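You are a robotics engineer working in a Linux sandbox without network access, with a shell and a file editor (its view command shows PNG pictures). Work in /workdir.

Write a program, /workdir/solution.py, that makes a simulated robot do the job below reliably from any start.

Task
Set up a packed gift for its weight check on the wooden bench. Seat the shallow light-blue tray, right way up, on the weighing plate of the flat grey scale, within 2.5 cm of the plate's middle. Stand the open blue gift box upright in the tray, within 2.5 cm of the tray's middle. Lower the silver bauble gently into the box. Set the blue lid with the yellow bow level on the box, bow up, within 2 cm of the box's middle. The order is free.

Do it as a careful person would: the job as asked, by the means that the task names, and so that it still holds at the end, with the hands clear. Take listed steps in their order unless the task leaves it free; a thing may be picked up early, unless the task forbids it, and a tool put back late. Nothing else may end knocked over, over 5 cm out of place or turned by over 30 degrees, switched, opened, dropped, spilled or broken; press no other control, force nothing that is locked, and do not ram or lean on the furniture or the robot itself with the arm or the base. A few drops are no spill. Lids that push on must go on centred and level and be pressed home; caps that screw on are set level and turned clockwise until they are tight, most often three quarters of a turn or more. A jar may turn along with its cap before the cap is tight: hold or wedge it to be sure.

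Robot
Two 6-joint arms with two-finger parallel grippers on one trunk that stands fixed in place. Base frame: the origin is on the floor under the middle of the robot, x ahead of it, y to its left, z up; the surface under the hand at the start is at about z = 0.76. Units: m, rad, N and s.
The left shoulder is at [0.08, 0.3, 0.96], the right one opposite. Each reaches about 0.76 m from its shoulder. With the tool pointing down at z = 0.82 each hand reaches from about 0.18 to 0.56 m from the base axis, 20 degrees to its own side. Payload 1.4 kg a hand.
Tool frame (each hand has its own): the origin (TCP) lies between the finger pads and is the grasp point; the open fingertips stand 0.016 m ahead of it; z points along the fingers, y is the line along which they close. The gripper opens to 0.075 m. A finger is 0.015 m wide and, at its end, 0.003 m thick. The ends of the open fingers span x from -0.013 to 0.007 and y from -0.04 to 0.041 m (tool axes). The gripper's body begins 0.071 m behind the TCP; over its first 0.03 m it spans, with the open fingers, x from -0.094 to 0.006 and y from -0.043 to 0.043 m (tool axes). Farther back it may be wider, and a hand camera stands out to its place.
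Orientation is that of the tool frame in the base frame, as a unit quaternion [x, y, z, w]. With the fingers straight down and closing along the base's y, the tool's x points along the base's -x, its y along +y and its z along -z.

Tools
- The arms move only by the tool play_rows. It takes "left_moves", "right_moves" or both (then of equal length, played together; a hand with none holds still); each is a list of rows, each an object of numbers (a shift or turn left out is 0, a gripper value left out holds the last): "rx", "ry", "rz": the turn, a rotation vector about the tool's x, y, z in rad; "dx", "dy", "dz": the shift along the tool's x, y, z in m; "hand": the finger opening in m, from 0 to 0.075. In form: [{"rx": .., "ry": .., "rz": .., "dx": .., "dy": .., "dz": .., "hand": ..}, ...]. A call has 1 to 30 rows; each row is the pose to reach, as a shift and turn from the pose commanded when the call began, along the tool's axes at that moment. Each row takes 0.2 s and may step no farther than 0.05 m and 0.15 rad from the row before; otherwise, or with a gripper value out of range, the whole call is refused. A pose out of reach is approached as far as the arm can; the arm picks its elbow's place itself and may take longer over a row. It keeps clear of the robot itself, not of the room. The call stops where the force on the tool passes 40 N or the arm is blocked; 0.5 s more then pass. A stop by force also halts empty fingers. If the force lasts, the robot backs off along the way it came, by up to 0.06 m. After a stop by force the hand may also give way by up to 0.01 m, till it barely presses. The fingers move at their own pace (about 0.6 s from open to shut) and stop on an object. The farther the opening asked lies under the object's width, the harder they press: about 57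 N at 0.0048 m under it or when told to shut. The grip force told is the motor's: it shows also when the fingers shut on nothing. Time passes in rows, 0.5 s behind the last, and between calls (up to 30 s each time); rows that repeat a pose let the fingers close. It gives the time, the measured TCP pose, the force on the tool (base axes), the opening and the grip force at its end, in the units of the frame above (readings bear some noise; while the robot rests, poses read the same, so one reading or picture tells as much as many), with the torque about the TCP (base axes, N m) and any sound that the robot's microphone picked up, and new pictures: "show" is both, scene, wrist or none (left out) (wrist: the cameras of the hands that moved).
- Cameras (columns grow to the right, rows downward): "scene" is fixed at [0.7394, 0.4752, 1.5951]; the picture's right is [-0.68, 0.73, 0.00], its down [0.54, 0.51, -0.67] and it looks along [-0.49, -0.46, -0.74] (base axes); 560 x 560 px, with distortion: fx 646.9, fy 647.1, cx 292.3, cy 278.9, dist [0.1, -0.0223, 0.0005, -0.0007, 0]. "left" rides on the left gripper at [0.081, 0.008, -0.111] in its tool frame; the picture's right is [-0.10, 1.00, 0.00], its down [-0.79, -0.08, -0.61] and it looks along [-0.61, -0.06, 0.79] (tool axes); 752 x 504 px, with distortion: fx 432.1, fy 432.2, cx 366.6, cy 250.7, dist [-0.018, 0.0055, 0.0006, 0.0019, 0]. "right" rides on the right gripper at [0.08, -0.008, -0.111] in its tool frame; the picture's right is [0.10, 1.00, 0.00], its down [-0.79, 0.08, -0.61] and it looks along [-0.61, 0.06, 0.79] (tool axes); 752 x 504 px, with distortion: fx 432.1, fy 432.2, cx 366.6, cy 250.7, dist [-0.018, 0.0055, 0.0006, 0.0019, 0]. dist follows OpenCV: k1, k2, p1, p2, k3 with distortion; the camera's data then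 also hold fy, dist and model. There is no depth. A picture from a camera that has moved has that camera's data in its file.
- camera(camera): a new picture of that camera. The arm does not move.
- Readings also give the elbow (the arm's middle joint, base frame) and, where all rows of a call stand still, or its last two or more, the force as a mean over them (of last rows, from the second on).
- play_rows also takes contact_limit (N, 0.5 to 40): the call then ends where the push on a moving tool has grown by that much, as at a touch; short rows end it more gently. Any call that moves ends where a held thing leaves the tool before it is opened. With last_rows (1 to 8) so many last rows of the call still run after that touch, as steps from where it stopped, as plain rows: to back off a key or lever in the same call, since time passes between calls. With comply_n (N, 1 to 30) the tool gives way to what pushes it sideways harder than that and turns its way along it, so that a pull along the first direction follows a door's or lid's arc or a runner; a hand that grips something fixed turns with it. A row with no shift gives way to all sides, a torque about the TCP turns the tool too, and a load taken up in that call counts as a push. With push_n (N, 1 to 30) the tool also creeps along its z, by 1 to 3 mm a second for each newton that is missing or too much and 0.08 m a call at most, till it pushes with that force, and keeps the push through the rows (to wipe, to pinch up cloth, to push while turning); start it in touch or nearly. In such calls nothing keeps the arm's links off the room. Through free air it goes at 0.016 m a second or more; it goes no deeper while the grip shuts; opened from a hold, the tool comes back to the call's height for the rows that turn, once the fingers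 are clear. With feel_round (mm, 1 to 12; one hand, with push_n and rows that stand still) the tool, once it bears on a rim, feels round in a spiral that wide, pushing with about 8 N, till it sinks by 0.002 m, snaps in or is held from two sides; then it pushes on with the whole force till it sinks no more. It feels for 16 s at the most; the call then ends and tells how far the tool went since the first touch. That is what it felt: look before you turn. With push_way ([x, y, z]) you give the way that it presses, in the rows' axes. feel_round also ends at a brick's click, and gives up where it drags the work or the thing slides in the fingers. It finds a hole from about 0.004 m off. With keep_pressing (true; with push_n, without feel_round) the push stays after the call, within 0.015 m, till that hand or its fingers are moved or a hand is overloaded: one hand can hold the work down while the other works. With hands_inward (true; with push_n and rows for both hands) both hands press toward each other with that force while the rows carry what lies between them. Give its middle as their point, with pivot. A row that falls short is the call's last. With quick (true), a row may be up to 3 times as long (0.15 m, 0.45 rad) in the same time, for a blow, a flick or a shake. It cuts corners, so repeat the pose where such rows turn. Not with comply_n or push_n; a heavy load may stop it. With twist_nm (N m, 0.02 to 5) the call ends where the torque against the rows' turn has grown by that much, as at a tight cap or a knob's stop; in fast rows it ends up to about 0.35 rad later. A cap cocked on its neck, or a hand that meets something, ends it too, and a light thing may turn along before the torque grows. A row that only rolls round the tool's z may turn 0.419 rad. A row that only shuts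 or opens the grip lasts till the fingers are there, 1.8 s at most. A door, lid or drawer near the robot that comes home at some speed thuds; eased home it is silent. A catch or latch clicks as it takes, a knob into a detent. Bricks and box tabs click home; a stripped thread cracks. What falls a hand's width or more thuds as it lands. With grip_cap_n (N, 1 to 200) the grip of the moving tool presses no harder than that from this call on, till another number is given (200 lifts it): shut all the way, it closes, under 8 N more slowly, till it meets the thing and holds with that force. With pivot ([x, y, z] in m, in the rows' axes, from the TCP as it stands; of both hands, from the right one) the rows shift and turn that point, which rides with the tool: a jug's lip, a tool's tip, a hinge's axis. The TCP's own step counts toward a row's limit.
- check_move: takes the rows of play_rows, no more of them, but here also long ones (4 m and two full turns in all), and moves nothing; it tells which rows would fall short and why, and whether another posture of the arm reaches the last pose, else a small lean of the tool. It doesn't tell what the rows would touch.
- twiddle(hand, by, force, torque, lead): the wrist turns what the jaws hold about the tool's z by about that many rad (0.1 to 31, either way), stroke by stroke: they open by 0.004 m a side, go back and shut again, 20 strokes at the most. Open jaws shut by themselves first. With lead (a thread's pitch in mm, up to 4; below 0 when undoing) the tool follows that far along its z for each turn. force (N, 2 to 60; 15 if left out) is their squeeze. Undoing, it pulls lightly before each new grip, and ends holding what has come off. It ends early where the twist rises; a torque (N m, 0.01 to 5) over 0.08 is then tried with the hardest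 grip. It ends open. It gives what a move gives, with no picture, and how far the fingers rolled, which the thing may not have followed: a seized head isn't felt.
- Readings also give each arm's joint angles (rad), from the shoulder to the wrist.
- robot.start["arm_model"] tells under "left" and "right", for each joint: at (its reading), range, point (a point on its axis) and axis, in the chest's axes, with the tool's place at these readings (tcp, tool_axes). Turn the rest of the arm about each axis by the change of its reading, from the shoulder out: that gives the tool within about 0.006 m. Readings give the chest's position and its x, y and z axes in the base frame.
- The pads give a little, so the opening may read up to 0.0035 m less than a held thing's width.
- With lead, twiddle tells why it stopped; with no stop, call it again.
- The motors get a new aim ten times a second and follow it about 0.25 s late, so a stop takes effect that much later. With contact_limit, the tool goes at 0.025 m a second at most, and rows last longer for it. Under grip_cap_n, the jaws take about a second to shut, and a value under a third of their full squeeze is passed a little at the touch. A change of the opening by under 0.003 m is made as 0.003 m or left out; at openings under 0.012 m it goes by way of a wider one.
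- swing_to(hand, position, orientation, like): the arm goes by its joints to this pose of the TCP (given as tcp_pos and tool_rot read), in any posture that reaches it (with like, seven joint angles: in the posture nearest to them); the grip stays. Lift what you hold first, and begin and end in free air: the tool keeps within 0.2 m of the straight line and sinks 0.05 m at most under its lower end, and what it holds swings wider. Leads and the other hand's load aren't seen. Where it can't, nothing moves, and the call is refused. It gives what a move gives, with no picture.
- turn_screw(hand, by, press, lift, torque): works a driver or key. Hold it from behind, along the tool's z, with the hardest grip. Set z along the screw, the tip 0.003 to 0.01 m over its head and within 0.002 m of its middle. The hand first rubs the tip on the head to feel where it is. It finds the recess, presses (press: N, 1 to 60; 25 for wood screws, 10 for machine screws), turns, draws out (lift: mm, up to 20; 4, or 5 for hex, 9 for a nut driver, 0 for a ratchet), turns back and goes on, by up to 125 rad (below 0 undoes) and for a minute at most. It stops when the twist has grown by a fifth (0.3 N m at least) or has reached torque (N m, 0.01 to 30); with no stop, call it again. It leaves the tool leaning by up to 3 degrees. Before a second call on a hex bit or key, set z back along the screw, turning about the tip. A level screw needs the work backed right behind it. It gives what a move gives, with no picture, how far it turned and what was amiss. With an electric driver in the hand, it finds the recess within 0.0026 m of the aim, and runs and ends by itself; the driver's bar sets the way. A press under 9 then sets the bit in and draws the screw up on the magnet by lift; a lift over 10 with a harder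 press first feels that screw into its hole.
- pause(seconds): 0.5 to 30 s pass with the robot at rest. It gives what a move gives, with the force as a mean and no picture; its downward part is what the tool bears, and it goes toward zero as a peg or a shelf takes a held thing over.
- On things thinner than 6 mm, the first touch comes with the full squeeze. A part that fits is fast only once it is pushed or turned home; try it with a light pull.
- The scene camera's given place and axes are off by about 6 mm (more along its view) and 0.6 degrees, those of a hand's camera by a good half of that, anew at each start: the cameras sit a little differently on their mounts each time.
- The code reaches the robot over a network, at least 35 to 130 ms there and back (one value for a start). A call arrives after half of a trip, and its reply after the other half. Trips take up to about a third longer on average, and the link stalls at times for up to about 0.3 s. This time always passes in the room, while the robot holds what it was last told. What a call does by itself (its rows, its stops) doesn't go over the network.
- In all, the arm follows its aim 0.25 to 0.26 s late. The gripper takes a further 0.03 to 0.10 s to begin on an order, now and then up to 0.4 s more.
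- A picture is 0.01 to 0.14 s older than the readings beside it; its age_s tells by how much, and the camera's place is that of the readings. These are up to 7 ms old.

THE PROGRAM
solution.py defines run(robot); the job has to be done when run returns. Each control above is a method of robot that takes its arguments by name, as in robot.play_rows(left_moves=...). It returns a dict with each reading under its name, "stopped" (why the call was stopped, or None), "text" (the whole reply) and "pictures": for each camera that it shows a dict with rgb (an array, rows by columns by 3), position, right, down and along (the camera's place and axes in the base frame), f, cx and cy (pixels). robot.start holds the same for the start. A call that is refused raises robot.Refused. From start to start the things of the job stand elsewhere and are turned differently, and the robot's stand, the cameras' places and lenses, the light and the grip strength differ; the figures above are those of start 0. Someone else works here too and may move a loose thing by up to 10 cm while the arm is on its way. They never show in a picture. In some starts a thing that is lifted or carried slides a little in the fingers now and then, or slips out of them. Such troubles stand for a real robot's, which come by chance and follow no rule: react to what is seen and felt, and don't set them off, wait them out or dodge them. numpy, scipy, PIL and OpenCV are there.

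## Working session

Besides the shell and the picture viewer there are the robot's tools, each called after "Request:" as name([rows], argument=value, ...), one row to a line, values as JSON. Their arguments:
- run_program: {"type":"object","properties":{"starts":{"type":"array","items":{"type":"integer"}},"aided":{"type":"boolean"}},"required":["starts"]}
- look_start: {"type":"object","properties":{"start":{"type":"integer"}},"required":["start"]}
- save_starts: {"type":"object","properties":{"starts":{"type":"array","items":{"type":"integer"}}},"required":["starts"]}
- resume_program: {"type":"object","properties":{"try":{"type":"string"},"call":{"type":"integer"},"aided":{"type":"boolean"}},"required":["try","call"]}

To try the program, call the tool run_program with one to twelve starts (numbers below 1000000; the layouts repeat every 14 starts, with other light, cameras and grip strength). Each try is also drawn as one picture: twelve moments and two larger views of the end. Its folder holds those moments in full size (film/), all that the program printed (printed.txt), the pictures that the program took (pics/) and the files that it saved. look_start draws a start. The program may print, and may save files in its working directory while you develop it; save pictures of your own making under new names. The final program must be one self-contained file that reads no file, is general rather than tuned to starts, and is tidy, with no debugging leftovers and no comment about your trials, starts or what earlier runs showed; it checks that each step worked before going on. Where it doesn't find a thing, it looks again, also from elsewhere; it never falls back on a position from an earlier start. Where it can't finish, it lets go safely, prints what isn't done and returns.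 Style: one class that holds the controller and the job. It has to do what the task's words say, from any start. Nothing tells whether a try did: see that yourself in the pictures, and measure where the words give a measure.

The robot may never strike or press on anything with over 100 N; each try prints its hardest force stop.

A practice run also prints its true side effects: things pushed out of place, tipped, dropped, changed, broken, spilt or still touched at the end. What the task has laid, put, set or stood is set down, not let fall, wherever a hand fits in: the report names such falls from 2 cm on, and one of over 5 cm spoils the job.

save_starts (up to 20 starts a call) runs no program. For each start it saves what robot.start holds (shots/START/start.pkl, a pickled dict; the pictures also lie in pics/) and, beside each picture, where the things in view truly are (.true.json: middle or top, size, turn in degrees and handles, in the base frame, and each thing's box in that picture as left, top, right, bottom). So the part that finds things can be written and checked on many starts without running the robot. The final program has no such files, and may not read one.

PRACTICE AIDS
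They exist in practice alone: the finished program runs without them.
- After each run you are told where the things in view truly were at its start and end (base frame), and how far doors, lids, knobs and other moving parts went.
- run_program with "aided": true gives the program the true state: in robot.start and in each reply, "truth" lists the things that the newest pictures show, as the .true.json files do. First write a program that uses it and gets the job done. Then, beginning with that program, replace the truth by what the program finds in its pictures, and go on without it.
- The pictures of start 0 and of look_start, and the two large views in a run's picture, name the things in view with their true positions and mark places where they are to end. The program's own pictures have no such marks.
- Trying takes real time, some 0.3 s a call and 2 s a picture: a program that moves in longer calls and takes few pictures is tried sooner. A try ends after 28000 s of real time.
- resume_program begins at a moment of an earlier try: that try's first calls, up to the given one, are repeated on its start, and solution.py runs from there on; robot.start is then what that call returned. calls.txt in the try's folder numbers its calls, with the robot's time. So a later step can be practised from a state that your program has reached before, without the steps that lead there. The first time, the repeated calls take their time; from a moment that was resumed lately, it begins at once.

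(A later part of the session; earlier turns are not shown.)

```bash
cd /workdir && cat src/d_core.py
```

```text
# ---------------------------------------------------------------- the controller and the job

# Standard deviations (m, rad) of what the readings and the cameras' data may be off by.
ARM_ERRORS = np.r_[[0.03] * 6, np.repeat([0.008, 0.04, 0.004, 0.02], 3)]
ARM_PLAY = np.repeat([0.0012, 0.006], 3)
SCENE_ERRORS, MOUNT_ERRORS = np.repeat([0.007, 0.011], 3), np.array([0.003, 0.003, 0.004, 0.006, 0.006, 0.006])
FIT_ERRORS = np.repeat([0.0003, 0.002], 3)
STANDING = np.array([0.02, 0.02, 0.0004, 0.002, 0.002, 0.2])

SHAKEN, PUSHED = np.repeat([0.001, 0.012], 3), np.array([0.003, 0.003, 0.001, 0.008, 0.008, 0.025])
LOOSE, ASTRAY = np.repeat([0.004, 0.05], 3), np.repeat([0.014, 0.16], 3)

SEARCH_ORDER = ("scale", "box", "tray", "lid", "bauble")
LOOKOUTS = ((0.62, 0.16), (0.55, -0.2), (0.4, 0.3), (0.36, -0.02), (0.62, -0.02), (0.35, -0.3))
OVER_BENCH = cuboid(np.arange(0.45, 0.8, 0.015), np.arange(-0.5, 0.5, 0.015), [BENCH_Z + 0.05])
PARK_HEIGHT, BACK, ROUNDS = BENCH_Z + 0.22, 0.04, 14

# How far the hand may miss its goal, along and about the base's axes.
ROUGH, FINE = np.array([0.002, 0.002, 0.003, 0.05, 0.05, 0.02]), np.array([0.0014, 0.0014, 0.0018, 0.03, 0.03, 0.014])
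ON_CAP = np.array([0.002, 0.002, 0.0008, 0.07, 0.07, 0.07])


def fellow(hand):
    return HANDS[hand == "left"]


def easing(steps):
    """The shares of a move at its rows, slow toward the end, for a move that is so many full steps long."""
    count = 4 + int(2 * steps)
    share = np.linspace(0, 1, count + 1)[[0, *range(count + 1)], None]
    return share ** 2 * (6 - 8 * share + 3 * share ** 2)


def learn_drag(arm, ways, lag, travel):
    """A Kalman update of each joint's sag and friction from how far it stayed behind its aim."""
    arm.drag_spread[:, 0, 0] += JOINT_FRICTION ** 2 * (0.005 + 0.5 * min(travel, 0.5))
    slope = np.c_[np.ones(6), ways] * (np.abs(ways) > 0.99)[:, None]
    shared = np.einsum("jab,jb->ja", arm.drag_spread, slope)
    gain = shared / (np.sum(slope * shared, 1) + JOINT_JERK ** 2)[:, None]
    arm.drag += gain * (lag - np.sum(slope * arm.drag, 1))[:, None]
    arm.drag = np.clip(arm.drag, np.outer(JOINT_FRICTION, [-2.5, 0.3]), np.outer(JOINT_FRICTION, [2.5, 2]))
    arm.drag_spread -= gain[:, :, None] * shared[:, None, :]


def small_step(error, slope):
    """A step of the joints that mends an error with as little of their sticking and jumping as can be; None if it is not small."""
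    slopes = slope * np.array(list(product((0, 1), repeat=6)))[:, None]
    steps = np.linalg.pinv(slopes) @ error
    left = np.linalg.norm(error - steps @ slope.T, axis=1)
    cost = np.where((left < 0.75) & (np.abs(steps).max(1) < 0.06), left ** 2 + np.sum((slopes * JOINT_JUMP) ** 2, (1, 2)), np.inf)
    return steps[cost.argmin()] if np.isfinite(cost.min()) else None


def crowding(clearance):
    """A cost that grows as a hand comes near to things, and is infinite where it would touch them."""
    return np.where(clearance > 0.004, 2 * ramp(clearance, 0.025, 0.004) ** 2, np.inf)


class Trouble(Exception):
    """A step did not work out and has to be taken again."""


class GiftJob:
    """Keeps one joint estimate of the arms' errors, the cameras and the things, and does the job with it."""

    def __init__(self, robot):
        self.robot, self.readings, self.views = robot, dict(robot.start), {}
        start = robot.start
        chest = pose(start["chest position"], np.transpose(start["chest axes"]))
        sizes = dict(left=24, right=24, scene=6, left_camera=6, right_camera=6, **dict.fromkeys(SHAPES, 6))
        self.slots = {name: slice(end - size, end) for (name, size), end in zip(sizes.items(), np.cumsum(list(sizes.values())))}
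        self.spread = np.zeros((sum(sizes.values()),) * 2)
        self.frames, self.arms, self.vouched, self.handled, self.placed = {}, {}, set(), set(), set()
        self.hold, self.taken_at, self.attempts, self.free = None, None, Counter(), np.zeros(len(OVER_BENCH), bool)
        self.assume("scene", camera_pose(start["pictures"]["scene"]), SCENE_ERRORS)
        for hand in HANDS:
            arm = self.arms[hand] = make_arm(start["arm_model"][hand], chest)
            self.note_readings(hand)
            arm.aim, arm.mount = arm.read, inverse(arm.read) @ camera_pose(start["pictures"][hand])
            arm.errors, arm.mounted = np.zeros(24), False
            arm.drag, arm.drag_spread = np.c_[np.zeros(6), JOINT_FRICTION], np.eye(2) * (JOINT_FRICTION[:, None, None] * [1, 0.3]) ** 2
            self.spread[self.slots[hand], self.slots[hand]] = np.diag(np.r_[ARM_ERRORS, ARM_PLAY] ** 2)
            self.assume(hand + "_camera", arm.mount, MOUNT_ERRORS, hand)

    # ------------------------------------------------------------ the estimate

    def assume(self, name, T, deviations, parent=None):
        """Begins the estimate of a frame anew, at T in its parent's frame."""
        slot = self.slots[name]
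        self.frames[name] = SimpleNamespace(pose=T, parent=parent)
        self.spread[slot], self.spread[:, slot] = 0, 0
        self.loosen(name, deviations)

    def loosen(self, name, deviations):
        """Allows for a thing having moved; a ball's turning is not followed."""
        slot = self.slots[name]
        self.spread[slot, slot] += np.diag(np.square(deviations) * np.repeat([1, 1e-6 if name == "bauble" else 1], 3))

    def attach(self, name, parent):
        """From now on a thing rides with this hand or thing, or with none."""
        T, slope = self.relation(parent, name)
        change = np.eye(len(self.spread))
        change[self.slots[name]] = slope
        self.spread = change @ self.spread @ change.T
        self.frames[name] = SimpleNamespace(pose=T, parent=parent)

    def frame(self, name):
        """Where a hand, camera or thing truly is, and how that depends on the estimate's unknowns."""
        slope = np.zeros((6, len(self.spread)))
        if name is None:
            return np.eye(4), slope
        if name in HANDS:
            arm = self.arms[name]
            offsets, bend, shift, play = arm.errors.reshape(4, 6)
            T, jacobian, _ = arm_chain(arm, arm.joints + offsets)
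            slope[:, self.slots[name]] = np.hstack([jacobian, in_axes_of(T), np.eye(6), np.eye(6)])
            return nudged(T @ nudged(np.eye(4), bend), shift + play), slope
        own = self.frames[name]
        parent, slope = self.frame(own.parent)
        T = parent @ own.pose
        slope = lever(T[:3, 3] - parent[:3, 3]) @ slope
        slope[:, self.slots[name]] += in_axes_of(parent)
        return T, slope

    def where(self, name):
        return self.frame(name)[0]

    def relation(self, base, name):
        """The pose of one frame in another, and how that depends on the estimate's unknowns."""
        (B, base_slope), (T, slope) = self.frame(base), self.frame(name)
        return inverse(B) @ T, in_axes_of(B).T @ (slope - lever(T[:3, 3] - B[:3, 3]) @ base_slope)

    def doubt(self, base, name):
        """The standard deviation of one frame's place in another, along the worst direction."""
        slope = self.relation(base, name)[1][:3]
        return np.sqrt(np.linalg.eigvalsh(slope @ self.spread @ slope.T)[-1])

    def things(self, *but):
        return {name: self.where(name) for name in SHAPES if name in self.frames and name not in but}

    def held_by(self, hand):
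        return next((name for name in self.things() if self.frames[name].parent == hand), None)

    def innovation(self, camera, name, fit):
        """What a fit adds to the estimate: its error, that error's slope in the unknowns, its noise and its weight."""
        basis, sharpness = np.linalg.qr(fit.slope)
        guess, slope = self.relation(camera, name)
        slope, noise = sharpness @ slope, np.eye(6) + sharpness @ np.diag(FIT_ERRORS ** 2) @ sharpness.T
        error = basis.T @ fit.error - sharpness @ difference(guess, fit.pose)
        return error, slope, noise, np.linalg.inv(slope @ self.spread @ slope.T + noise)

    def absorb(self, camera, name, fit):
        """An iterated Kalman update with an edge fit."""
        total = np.zeros(len(self.spread))
        for _ in range(3):
            error, slope, noise, weight = self.innovation(camera, name, fit)
            gain = self.spread @ slope.T @ weight
            step = gain @ (error + slope @ total) - total
            total += step
            for other, frame in self.frames.items():
                frame.pose = nudged(frame.pose, step[self.slots[other]])
            for hand, arm in self.arms.items():
                arm.errors += step[self.slots[hand]]
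        keep = np.eye(len(total)) - gain @ slope
        self.spread = keep @ self.spread @ keep.T + gain @ noise @ gain.T

    def rest(self, name, base, height):
        """Takes in that a thing lies flat at this height on another."""
        T = self.relation(base, name)[0]
        self.absorb(base, name, SimpleNamespace(pose=flat_pose(*T[:2, 3], height, yaw_of(T)), error=np.zeros(6),
                                                slope=np.diag([0, 0, 1, 1, 1, 0] / STANDING)))

    def age_play(self, hand, way):
        """The play in an arm's joints is forgotten as the hand travels."""
        kept, play = np.exp(-way / 0.08), slice(self.slots[hand].stop - 6, self.slots[hand].stop)
        self.arms[hand].errors[-6:] *= kept
        self.spread[play] *= kept
        self.spread[:, play] *= kept
        self.spread[play, play] += np.diag(ARM_PLAY ** 2) * (1 - kept ** 2)

    # ------------------------------------------------------------ looking

    def look(self, *cameras):
        for camera in cameras:
            self.take(camera, self.robot.camera(camera=camera)["pictures"][camera])

    def take(self, camera, picture):
        """Makes a picture the camera's current view and refines the estimate with all that it shows."""
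        view = self.views[camera] = make_view(picture)
        view.camera, view.seen = camera + "_camera" * (camera in HANDS), {}
        if camera in HANDS:
            self.note_creep(camera, camera_pose(picture) @ inverse(self.arms[camera].mount))
        if camera in HANDS and not self.arms[camera].mounted and self.gap(camera) > 0.072:
            guess, slope = self.relation(view.camera, camera)
            fit = fit_edges(view, finger_shape(OPEN), guess, guess, slope @ self.spread @ slope.T,
                            lambda T, places, outline: np.zeros_like(outline), (30, 20, 12, 6, 3))
            if fit is not None and fit.good.sum() > 0.8 * fit.edges.total:
                self.absorb(view.camera, camera, fit)
                self.arms[camera].mounted = True
        for hand in HANDS:
            T, _ = self.relation(view.camera, hand)
            solids = gripper_solids(self.gap(hand))
            if hand != camera:
                solids += WRIST_SOLIDS + [apply(inverse(self.where(hand)), link) for link in arm_links(self.arms[hand])]
            cover(view, [apply(T, solid) for solid in solids])
        self.track([view], self.things())
        self.free |= before_wood(view, apply(inverse(self.where(view.camera)), OVER_BENCH))

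    def others_in(self, view, name):
        back = inverse(self.where(view.camera))
        return {other: back @ T for other, T in self.things(name).items()}

    def best_fit(self, view, name):
        """The best edge fit of a thing about where it is taken to be."""
        guess, slope = self.relation(view.camera, name)
        if not project(view, apply(guess, SHAPES[name].spots[1]))[1].any():
            return None
        spread, others = 2 * slope @ self.spread @ slope.T + np.diag(2 * FIT_ERRORS) ** 2, self.others_in(view, name)
        fit = fit_thing(view, name, guess, guess, spread, others, 6)
        if convincing(fit) and fit.share > 0.85:
            return fit
        nearest = max(np.linalg.norm(guess[:3, 3]) - SHAPES[name].half.min(), 0.06)
        reach = np.clip(3 * np.sqrt(np.diag(spread) @ np.repeat([1, 0.005], 3) / 3) / nearest * view.focal[0], 8, 50)
        start, _ = climb_colours(view, name, guess, spread, others)
        return max(fit, fit_thing(view, name, guess, guess, spread, others, reach),
                   fit_thing(view, name, start, guess, spread, others, max(8, reach / 2)), key=merit_of)

    def track(self, views, names):
        """Takes in the fits of these things, the best first. A weak fit counts only where it was to be expected."""
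        pairs = [(view, name) for view in views for name in names if name not in view.seen]
        merits = [merit_of(self.best_fit(view, name)) for view, name in pairs] if len(pairs) > 1 else [0] * len(pairs)
        for view, name in (pairs[i] for i in np.argsort(merits)[::-1]):
            fit = self.best_fit(view, name)
            if not convincing(fit):
                continue
            error, _, _, weight = self.innovation(view.camera, name, fit)
            fit.surprise = error @ weight @ error
            if fit.strong and fit.surprise > 30:
                self.loosen(name, LOOSE)
            if fit.strong or fit.surprise < 20 and self.doubt(view.camera, name) < 0.007:
                self.absorb(view.camera, name, fit)
                view.seen[name] = fit
                if fit.strong and view.camera != "scene":
                    self.vouched.add(name)

    def seen(self, name):
        return any(name in view.seen for view in self.views.values())

    def is_sunk(self, name):
        """Whether the estimate has a thing reach down into the bench."""
        return depth_among({}, apply(self.where(name), thing_points(name))) > 0.012

    def remember(self):
        return deepcopy((self.frames, self.arms, self.spread, self.vouched))

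    def forget_since(self, memory, name):
        """Goes back to a remembered estimate, as if the current views had not shown this thing."""
        self.frames, self.arms, self.spread, self.vouched = deepcopy(memory)
        for view in self.views.values():
            view.seen.pop(name, None)

    def seek_near(self, name):
        """Seeks a thing in the current views about where it was, at any lean; says whether it was found."""
        memory = self.remember()
        for deviations in (LOOSE, ASTRAY):
            self.loosen(name, deviations)
            self.track(self.views.values(), [name])
            if self.seen(name) and not self.is_sunk(name):
                return True
            self.forget_since(memory, name)
        return False

    def sightings(self, name):
        """The upright poses, anywhere within reach, at which the current views seem to show a thing."""
        radius = SHAPES[name].radius
        step = 0.01 if radius else 0.02
        places = np.array([(x, y, BENCH_Z) for x in np.arange(0.14, 0.88, step) for y in np.arange(-0.6, 0.6, step)])
        places = places[np.min([np.linalg.norm(places - arm.points[0], axis=1) for arm in self.arms.values()], axis=0) < 0.78]
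        places[:, 2] = floor_at(name, self.things(name), places) + radius
        found = []
        for view in self.views.values():
            camera, slope = self.frame(view.camera)

            def spread_at(place):
                moved, back = lever(place - camera[:3, 3]) @ slope, in_axes_of(camera).T
                return back @ (np.diag(0.6 * STANDING) ** 2 + moved @ self.spread @ moved.T) @ back.T

            found += seek_thing(view, name, camera, places, spread_at, self.others_in(view, name))
        return found

    def seek(self, name):
        """Seeks a thing in the current views, upright anywhere or at any lean near where it was; says whether it was found."""
        guesses = [(T, STANDING) for T in self.sightings(name)] + [(T, ASTRAY) for other, T in self.things().items() if other == name]
        memory = self.remember()

        def suppose(T, deviations):
            self.forget_since(memory, name)
            self.assume(name, T, deviations)
            self.vouched.discard(name)
            self.track(self.views.values(), [name])
            merit = sum(merit_of(view.seen.get(name) or self.best_fit(view, name)) for view in self.views.values())
            return merit if self.seen(name) and not self.is_sunk(name) else 0

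        merits = [suppose(*guess) for guess in guesses]
        if max(merits, default=0) > (45 if SHAPES[name].radius else 60):
            suppose(*guesses[np.argmax(merits)])
        else:
            self.forget_since(memory, name)
        return self.seen(name)

    # ------------------------------------------------------------ moving

    def note_readings(self, hand):
        """Takes in the joint angles, sharpened by the reading of the tool's pose."""
        arm, joints = self.arms[hand], np.array(self.readings[hand + "_joint angles"])[DRIVEN]
        arm.read = pose(self.readings[hand + "_tcp_pos"], Rotation.from_quat(self.readings[hand + "_tool_rot"]).as_matrix())
        T, jacobian, _ = arm_chain(arm, joints)
        weight = np.repeat([8.0, 1.0], 3)
        arm.joints = joints + np.linalg.lstsq(np.vstack([jacobian * weight[:, None], np.eye(6)]),
                                              np.r_[difference(arm.read, T) * weight, np.zeros(6)], rcond=None)[0]

    def note_creep(self, hand, read):
        """Takes in a later reading of the pose of a tool at rest."""
        arm = self.arms[hand]
        arm.joints = arm.joints + np.linalg.lstsq(arm_chain(arm, arm.joints)[1], difference(read, arm.read), rcond=0.01)[0]
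        arm.read = read

    def gap(self, hand):
        return self.readings[hand + "_finger_gap"]

    def play(self, hand, aims, gap=None, **options):
        """Plays one call of rows and takes in its readings."""
        arm, before = self.arms[hand], self.arms[hand].read
        steps = difference(inverse(arm.aim) @ aims, np.eye(4))
        rows = [dict(zip(("dx", "dy", "dz", "rx", "ry", "rz"), step.tolist())) for step in steps]
        if gap is not None:
            rows = [dict(row, hand=float(each)) for row, each in zip(rows, np.resize(gap, len(rows)))]
        self.readings = self.robot.play_rows(**{hand + "_moves": rows}, **options)
        for each in HANDS:
            self.note_readings(each)
        self.age_play(hand, apart(before, arm.read))
        self.views.clear()
        arm.aim = aims[-1]
        if self.readings["stopped"] or "out of reach" in self.readings["text"] or apart(arm.aim, arm.read) > 0.04:
            arm.aim = arm.read
            arm.drag_spread[:, 0, 0] += JOINT_FRICTION ** 2
            raise Trouble(f"the {hand} arm did not finish its move ({self.readings['stopped'] or 'it fell short'})")

    def joints_for(self, hand, goals, start=None):
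        """The joint readings at which the fingers truly are at these poses, and how far each falls short."""
        arm = self.arms[hand]
        offsets, bend, shift, play = arm.errors.reshape(4, 6)
        joints, short = arm_solve(arm, nudged(goals, -shift - play) @ inverse(nudged(np.eye(4), bend)),
                                  arm.joints + offsets if start is None else start)
        return joints - offsets, short

    def glide(self, hand, goal, pace=0.03, free=True):
        self.sweep(hand, between(self.where(hand), goal), pace, free=free)

    def sweep(self, hand, way, pace=0.03, gap=None, free=True):
        """Moves the fingers along a row of poses; `free` says that they meet nothing on the way."""
        joints, moves = self.joints_for(hand, way)[0], difference(way[1:], way[:-1])
        steps = np.max([np.linalg.norm(moves[:, :3], axis=1) / pace, np.linalg.norm(moves[:, 3:], axis=1) / 0.1,
                        np.abs(np.diff(joints, axis=0)).max(1) / min(5 * pace, 0.12)], axis=0)
        steps = np.r_[0, np.cumsum(steps)]
        self.follow(hand, np.hstack([np.interp(easing(steps[-1]) * steps[-1], steps, joint) for joint in joints.T]), gap, free)

    def follow(self, hand, path, gap=None, free=True):
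        """Takes the joints along a path. Each is led by its sag and by the friction against its motion."""
        arm, first = self.arms[hand], self.arms[hand].joints
        scale = burden(arm, arm_chain(arm, path)[0])
        sag, friction = arm.drag.T
        ways = [np.clip(((arm_solve(arm, arm.aim, first)[0] - first) / scale[0] - sag) / friction, -1, 1)]
        for step in np.diff(path, axis=0):
            ways.append(np.clip(ways[-1] + step / 0.0004, -1, 1))
        ways = np.array([(ways[0] + ways[3]) / 2] + ways[3:] + 2 * ways[-1:]) * (np.ptp(path, axis=0) > 1e-6)
        led = path + scale * (sag + ways * friction)
        for aims in np.array_split(arm_chain(arm, led)[0], -(-len(led) // 30)):
            self.play(hand, aims, gap)
        if free:
            learn_drag(arm, ways[-1], (led[-1] - arm.joints) / scale[-1], np.abs(arm.joints - first).max())

    def miss(self, hand, goal, tolerance, point=np.zeros(3)):
        """By how many tolerances a point that rides with the hand misses its goal, and how the joints change that."""
        arm, T = self.arms[hand], self.where(hand)
        slope = lever(T[:3, :3] @ point) @ arm_chain(arm, arm.joints)[1]
        return difference(goal @ pose(point), T @ pose(point)) / tolerance, slope / tolerance[:, None]

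    def is_at(self, *target):
        return np.linalg.norm(self.miss(*target)[0]) < 1.6

    def settle(self, hand, goal, tolerance, point=np.zeros(3)):
        """Brings a point that rides with the hand to its goal."""
        for _ in range(7):
            error, slope = self.miss(hand, goal, tolerance, point)
            if np.linalg.norm(error) < 1:
                break
            step = small_step(error, slope)
            if step is None:
                self.glide(hand, goal, 0.012)
            else:
                self.follow(hand, self.arms[hand].joints + step * easing(np.abs(step).max() / 0.02))

    def creep(self, hand, goal, tolerance):
        """Settles with fluttering fingers. These shake the joints loose, so that the hand stays put when they close."""
        arm, gaps = self.arms[hand], self.gap(hand) + np.array([0.01, 0])
        if apart(goal, self.where(hand)) > 0.012:
            self.glide(hand, shifted(goal, UP * 0.005), 0.012)
        aim, there = arm.aim, False
        for _ in range(10):
            self.play(hand, np.tile(aim, (4, 1, 1)), gaps)
            error, slope = self.miss(hand, goal, tolerance)
            stayed, there = there, np.linalg.norm(error) < 1 + 0.3 * there
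            if there and stayed:
                break
            if not there:
                step = small_step(error, slope)
                step = np.linalg.solve(slope, error) if step is None else step
                aim = arm_chain(arm, arm_solve(arm, aim, arm.joints)[0] + step)[0]

    def set_fingers(self, hand, gap, rows=2, **options):
        self.play(hand, np.tile(self.arms[hand].aim, (rows, 1, 1)), gap, **options)
```

```bash
cd /workdir && cat src/e_plan.py && cat devtail.py && cat empty.py && cat tmp/d.sh
```

```text
    # ------------------------------------------------------------ planning

    def strain(self, hand, goals):
        """A cost for each pose that grows as a joint nears its end, and is infinite out of reach."""
        arm = self.arms[hand]
        joints, short = self.joints_for(hand, goals, arm.at)
        margin = np.minimum(joints - np.maximum(arm.limits[0], [-9, -9, 0.45, -9, 0.25, -9]), arm.limits[1] - joints).min(-1)
        return np.where((short < 5e-4) & (margin > 0.06), 0.06 / np.clip(margin, 0.06, 0.6) - 0.1, np.inf)

    def clearance(self, points, things, hand=None):
        """The least distance of each set of points from these things, and from the hand's fellow."""
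        distances = [distance_to(name, T, points) for name, T in things.items()]
        if hand:
            other = self.arms[fellow(hand)]
            forearm = np.linspace(*arm_chain(other, other.joints)[2][2:4], 6)
            distances.append(distance_to("hand", self.where(fellow(hand)), points) - 0.04)
            distances += [np.linalg.norm(points - place, axis=-1) - 0.085 for place in forearm]
        return np.min(distances + [np.full(points.shape[:-1], 1.0)], axis=(0, -1))

    def cost_along(self, hand, tools, things, gap):
        """The cost of each row of tool poses: of the worst strain in it, and of the least room among these things."""
        cost = np.zeros(len(tools))
        for column in tools.swapaxes(0, 1):
            open_ = np.isfinite(cost)
            if open_.any():
                cost[open_] = np.maximum(cost[open_], self.strain(hand, column[open_]))
        points, open_ = hand_points(gap), np.isfinite(cost)
        placed = apply_each(tools[open_].reshape(-1, 4, 4), points)
        room = np.minimum(self.clearance(placed, things, hand), placed[:, points[:, 2] < -0.03, 2].min(1) - BENCH_Z)
        cost[open_] += crowding(room.reshape(-1, tools.shape[1]).min(1))
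        return 2 * cost

    def nearness_to_others(self, tools):
        """A cost for each pose that grows as the hand comes near to things that are not part of the job."""
        unknown = OVER_BENCH[~self.free]
        unknown = unknown[self.clearance(unknown[:, None], self.things()) > 0.06]
        distances = KDTree(unknown[:, :2]).query(apply_each(tools, np.vstack(gripper_solids(OPEN) + WRIST_SOLIDS))[..., :2])[0]
        return 7 * ramp(distances.min(1), 0.12, 0) ** 3

    def choose_way(self, name, hand, hold, grips, costs):
        """The best of these grips (with their costs so far) and the best way to bring a thing onto its base with it."""
        base = self.where(BASES[name])
        homeward = apply(inverse(base), self.arms[hand].points[0])[:2]
        ways = ways_down(grips[0], homeward) if name == "bauble" else ways_in(name, yaw_of(inverse(base) @ self.where(name)), homeward)
        stages = np.array([[*way.poses[:-3:-1], way.poses[0], nudged(way.poses[1], difference(*way.poses[:2]) / 2)] for way in ways])
        tools = base @ stages[:, None] @ grips[None, :, None]
        things = self.things(name, *[BASES[name]] * (name != "bauble"))
        total = self.cost_along(hand, tools.reshape(-1, *tools.shape[2:]), things, hold.widths[1]).reshape(len(ways), -1)
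        total += costs + np.array([[way.cost] for way in ways])
        i, j = np.unravel_index(total.argmin(), total.shape)
        return SimpleNamespace(cost=total[i, j], hand=hand, hold=hold, grip=grips[j], way=ways[i])

    def choose_grip(self, name):
        """The best hand, grip and way for bringing a thing to its place. A delicate hold needs a thing to stand as it stood."""
        plans = []
        for hand, hold in product(HANDS, HOLDS[name]):
            if hold.delicate and name in self.handled:
                continue
            tools = self.where(name) @ hold.poses
            raised = shifted(tools, UP * hold.rise)
            costs = self.cost_along(hand, np.stack([tools, raised, raised @ pose((0, 0, -BACK))], 1), self.things(name), hold.opening)
            costs += hold.costs + 0.3 * self.attempts[name, hand] + (name == "bauble") * self.nearness_to_others(tools)
            chosen = np.argsort(costs)[:min(np.isfinite(costs).sum(), 1 if name == "bauble" else len(costs))]
            if len(chosen):
                plans.append(self.choose_way(name, hand, hold, hold.poses[chosen], costs[chosen]))
        if not any(np.isfinite(plan.cost) for plan in plans):
            raise Trouble(f"no hand can bring the {name} to its place")
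        return min(plans, key=lambda plan: plan.cost)

    def bulk(self, hand, gap=0.0):
        """Points (tool frame) that fill a hand and what it holds."""
        points, load = hand_points(max(gap, self.gap(hand))), self.held_by(hand)
        return np.vstack([points, apply(self.frames[load].pose, thing_points(load))]) if load else points

    def depth(self, hand):
        """How deep a hand or its load reaches in among the things under it; below 0 where it is over them."""
        return depth_among(self.things(self.held_by(hand)), apply(self.where(hand), self.bulk(hand)))

    def withdraw(self, hand):
        """Lifts a hand out from among things; where it cannot reach straight up, it leans back as it rises."""
        T, rise = self.where(hand), self.depth(hand) + 0.014
        if rise > 0.006:
            outward = (T[:3, 3] - self.arms[hand].points[0]) * [1, 1, 0]
            outward /= np.linalg.norm(outward)
            goals = nudged(T, np.array([np.r_[UP * rise - outward * back, np.cross(outward, UP) * lean]
                                        for back, lean in ((0, 0), (0, 0.08), (0, 0.16), (0.01, 0.16), (0.03, 0.16))]))
            self.glide(hand, goals[np.argmin(np.minimum(self.strain(hand, goals), 9) + 0.5 * np.arange(len(goals)))], 0.015)

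    def route(self, hand, goal, gap):
        """The lowest clear way to a pose: it runs sideways near the robot and reaches out along x."""
        start, points, things = self.where(hand), self.bulk(hand, gap), self.things(self.held_by(hand))

        def room_along(way):
            placed = apply_each(way, points)
            return np.minimum(self.clearance(placed, things, hand), placed[..., 2].min(1) - BENCH_Z + 0.006)

        near, far = sorted((start, goal), key=lambda T: T[0, 3])
        halfway = nudged(start, difference(goal, start) / 2)
        corner = np.array([near[0, 3], far[1, 3], halfway[2, 3]]) - halfway[:3, 3]
        for bend in (1.0, 0.6, 0.0) if np.linalg.norm(corner) > 0.06 else (0.0,):
            middle = shifted(halfway, bend * corner)
            way = np.vstack([[start], between(start, middle), between(middle, goal)[1:], [goal]])
            wanted = np.min([room_along(way[[end]]) - 0.003 + 0.1 * apart(way, way[end]) for end in (0, -1)], axis=0)
            while way[:, 2, 3].max() < BENCH_Z + 0.36:
                blocked = room_along(way)[1:-1] < np.minimum(wanted, 0.018)[1:-1]
                if not blocked.any():
                    if np.isfinite(self.strain(hand, way[apart(way, start) > 0.02])).all():
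                        return way
                    break
                way[:, 2, 3] = taut(way[:, 2, 3] + np.pad(0.007 * (np.convolve(blocked, np.ones(3))[1:-1] > 0), 1))
        raise Trouble(f"the {hand} hand has no clear way")

    def travel(self, hand, goal, gap=None):
        self.withdraw(hand)
        if apart(goal, self.where(hand)) > 0.025:
            self.sweep(hand, self.route(hand, goal, gap or 0.0), gap=gap)
        elif gap and abs(gap - self.gap(hand)) > 0.003:
            self.set_fingers(hand, gap)

    def watch(self, hand, target):
        """Brings a free hand to where its camera has a good, slanting view of a point."""
        arm, mount = self.arms[hand], self.frames[hand + "_camera"].pose
        ahead = target - arm.points[0]
        sight = mount[:3, :3] @ [0, -0.27, 0.96]
        poses, costs = [], []
        for swing in np.radians([-30, -15, 0, 15, 30]):
            for tilt in np.radians([5, 15, 25, 35, 45]):
                for distance in (0.3, 0.34, 0.38, 0.43, 0.5):
                    axes = hand_axes(np.arctan2(ahead[1], ahead[0]) + swing, tilt)
                    poses.append(pose(target - axes @ (mount[:3, 3] + distance * sight), axes))
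                    costs.append(4 * distance + abs(tilt - 0.35) + 0.6 * abs(swing))
        poses = np.array(poses)
        clear = self.clearance(apply_each(poses, hand_points(OPEN)), self.things(), hand)
        costs = costs + self.strain(hand, poses) + crowding(clear / 2.5)
        if not np.isfinite(costs.min()):
            raise Trouble(f"the {hand} hand has no place to watch from")
        self.travel(hand, poses[costs.argmin()], OPEN)

    def park(self, hand):
        side = 1 if hand == "left" else -1
        self.travel(hand, pose((0.27, 0.27 * side, PARK_HEIGHT), hand_axes(-0.3 * side, 0.26)), OPEN)

import pickle, time
RESUME=None
np.set_printoptions(precision=1, suppress=True, linewidth=200)
NAMES={'weighing tray':'tray','gift box':'box','box lid':'lid','parcel scale':'scale','round bauble':'bauble'}
class Spy:
    def __init__(s,robot):
        s.r=robot;s.start=robot.start;s.Refused=robot.Refused;s.n=0;s.truth=robot.start.get('truth');s.log=[];s.pics=3
    def __getattr__(s,name):
        def f(**k):
            o=getattr(s.r,name)(**k);s.n+=1;s.pics+=len(o.get('pictures') or {})
            if o.get('truth'):s.truth=o['truth']
            s.log.append((name,k,{a:b for a,b in o.items() if a!='pictures'}))
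            return o
        return f
def mmdeg(d):return np.r_[d[:3]*1000,np.degrees(d[3:])]
class DevJob(GiftJob):
    def __init__(s,robot):
        s.f=open('dev.txt','w',buffering=1);spy=Spy(robot)
        if RESUME:spy.start=pickle.load(open('/workdir/shots/0/start.pkl','rb'))
        super().__init__(spy);s.grip=np.eye(4)
    def p(s,*a):print('#%d'%s.robot.n,*a,file=s.f)
    def say(s,t):s.p('SAY',t);print(t)
    def take(s,camera,picture):
        state=pickle.dumps((s.frames,s.arms,s.spread,s.readings and {k:v for k,v in s.readings.items() if k!='pictures'}))
        before=s.things()
        super().take(camera,picture);v=s.views[camera];out=''
        pickle.dump((camera,{k:(cv2.imencode('.png',x)[1] if k=='rgb' else x) for k,x in picture.items()},state),open('snap%03d.pkl'%s.robot.n if s.robot.n else 'snap000%s.pkl'%camera,'wb'))
        for n in before:
            if n in v.seen:f=v.seen[n];out+=' %s:%d/%d/%.2f/%.2f/s%.0f'%(n,f.count,f.against,f.share,f.hue,f.surprise)
            else:
                f=s.best_fit(v,n)
                if f is not None:out+=' (%s:%d/%d/%.2f/%.2f)'%(n,f.count,f.against,f.share,f.hue)
        s.p('look',camera,'pic',s.robot.pics-1,out)
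    def truth(s,*names):
        for t in s.robot.truth or ():
            n=NAMES.get(t['name'])
            if n in names and 'centre' in t:
                e=''
                if n in s.frames:
                    T=s.where(n);e='est %s yaw %.1f lean %.1f'%(T[:3,3]*1000,np.degrees(yaw_of(T)),np.degrees(lean_of(T)))
                s.p('   truth',n,t['centre'],t['foot_top_z'],t['yaw'],t['tilt'],e)
    def sweep(s,hand,way,*a,**k):
        goal=way[-1];d0=apart(goal,s.where(hand))
        try:super().sweep(hand,way,*a,**k)
        finally:s.p('glide',hand,'%.0f'%(d0*1000),'to',(goal[:3,3]*1000).round(),'top %.0f'%(way[:,2,3].max()*1000),'err',mmdeg(difference(s.where(hand),goal)),'F',s.readings[hand+'_force'],'gap',s.gap(hand))
    def set_fingers(s,hand,gap,*a,**k):
        r=super().set_fingers(hand,gap,*a,**k);s.p('fingers',hand,gap,k,'->',s.gap(hand),s.readings[hand+'_grip_force'],r or '');return r
    def choose_grip(s,name,*a,**k):
        p=super().choose_grip(name,*a,**k);T=s.where(name)@p.grip;P=s.where(BASES[name])@p.way.poses[-1];G=P@p.grip;hd=lambda T:np.degrees(np.arctan2(-T[0,1],T[1,1]))
        s.p('PLAN %s%s %s tilt %.0f>%.0f hd %.0f>%.0f at %s seat %s c%.2f'%(name,'(cap)'*p.hold.delicate,p.hand,np.degrees(np.arccos(-T[2,2])),np.degrees(np.arccos(-G[2,2])),hd(T),hd(G),((G-P)[:2,3]*1000).round(),((p.way.poses[-1][:3,3]-SEATS[name])*1000).round(),p.cost));s.grip=p.grip;return p
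    def choose_way(s,name,hand,hold,grips,costs):
        p=super().choose_way(name,hand,hold,grips,costs)
        if np.ndim(costs)==0:G=s.where(BASES[name])@p.way.poses[-1]@p.grip;s.p('WAY tilt %.0f hd %.0f seat %s c%.2f'%(np.degrees(np.arccos(-G[2,2])),np.degrees(np.arctan2(-G[0,1],G[1,1])),((p.way.poses[-1][:3,3]-SEATS[name])*1000).round(),p.cost))
        return p
    def settle(s,hand,goal,tol,*a,**k):
        n=s.robot.n;super().settle(hand,goal,tol,*a,**k);e=s.miss(hand,goal,tol,*a)[0];s.p('settle %d calls miss %.1f'%(s.robot.n-n,np.linalg.norm(e)),mmdeg(e*tol))
    def creep(s,hand,goal,tol):
        n=s.robot.n;super().creep(hand,goal,tol);e=s.miss(hand,goal,tol)[0];s.p('creep %d calls miss %.1f'%(s.robot.n-n,np.linalg.norm(e)),mmdeg(e*tol))
    def confirm(s,names,*c):
        try:super().confirm(names,*c)
        finally:
          if names:
            n=names[0];s.truth(*names)
            if s.frames[n].parent in HANDS:s.p('   in hand',mmdeg(difference(inverse(s.frames[n].pose),s.grip)))
            if len(names)>1 or s.is_placed(n):
                T=s.relation(BASES[n],n)[0];s.p('   rel',n,(T[:3,3]-SEATS[n])*1000,'yaw %.1f lean %.1f doubt %.1f'%(np.degrees(wrapped(yaw_of(T),np.pi/2)),np.degrees(lean_of(T)),1000*s.doubt(BASES[n],n)))
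    def fit_in(s,*a):
        r=super().fit_in(*a);s.p('FIT_IN',a[0],r);return r
    def seek_near(s,name):
        r=super().seek_near(name);s.p('seek_near',name,r);return r
    def begin(s):
        if not RESUME:return super().begin()
        import glob
        s.frames,s.arms,s.spread,s.readings,s.vouched,s.placed,s.taken_at,s.free,*more=pickle.load(open('/workdir/runs/'+RESUME[0]+'/state%03d.pkl'%RESUME[1],'rb'));s.robot.n=RESUME[1]
        if more:s.hold,s.handled=more
    def survey(s):
        pickle.dump((s.frames,s.arms,s.spread,{k:v for k,v in s.readings.items() if k!='pictures'},s.vouched,s.placed,s.taken_at,s.free,s.hold,s.handled),open('state%03d.pkl'%s.robot.n,'wb'))
        s.p('SURVEY');super().survey();s.truth(*SHAPES);s.p('placed',s.placed,*['%s %s %.1f'%(n,(s.relation(BASES[n],n)[0][:3,3]-SEATS[n])*1000,np.degrees(lean_of(s.relation(BASES[n],n)[0]))) for n in s.placed])
    def seek(s,name,*a,**k):
        r=super().seek(name,*a,**k);s.p('seek',name,r,s.where(name)[:3,3]*1000 if r else '',[c for c,v in s.views.items() if name in v.seen]);return r
    def done(s):
        pickle.dump(s.robot.log,open('log.pkl','wb'))
def run(robot):
    j=DevJob(robot)
    try:j.run()
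    except Exception:
        import traceback;j.p('CRASH',traceback.format_exc());print('CRASH')
    finally:j.done()
ROUNDS=7
#!/bin/bash
# d.sh RUNPREFIX from to [grep -v pattern]
awk -v a=$2 -v b=$3 '{n=substr($1,2)+0; if(n>=a&&n<=b)print}' $(ls -d /workdir/runs/$1* | head -1)/dev.txt | grep -vE "${4:-zzzz}" | cut -c1-${W:-190}
```

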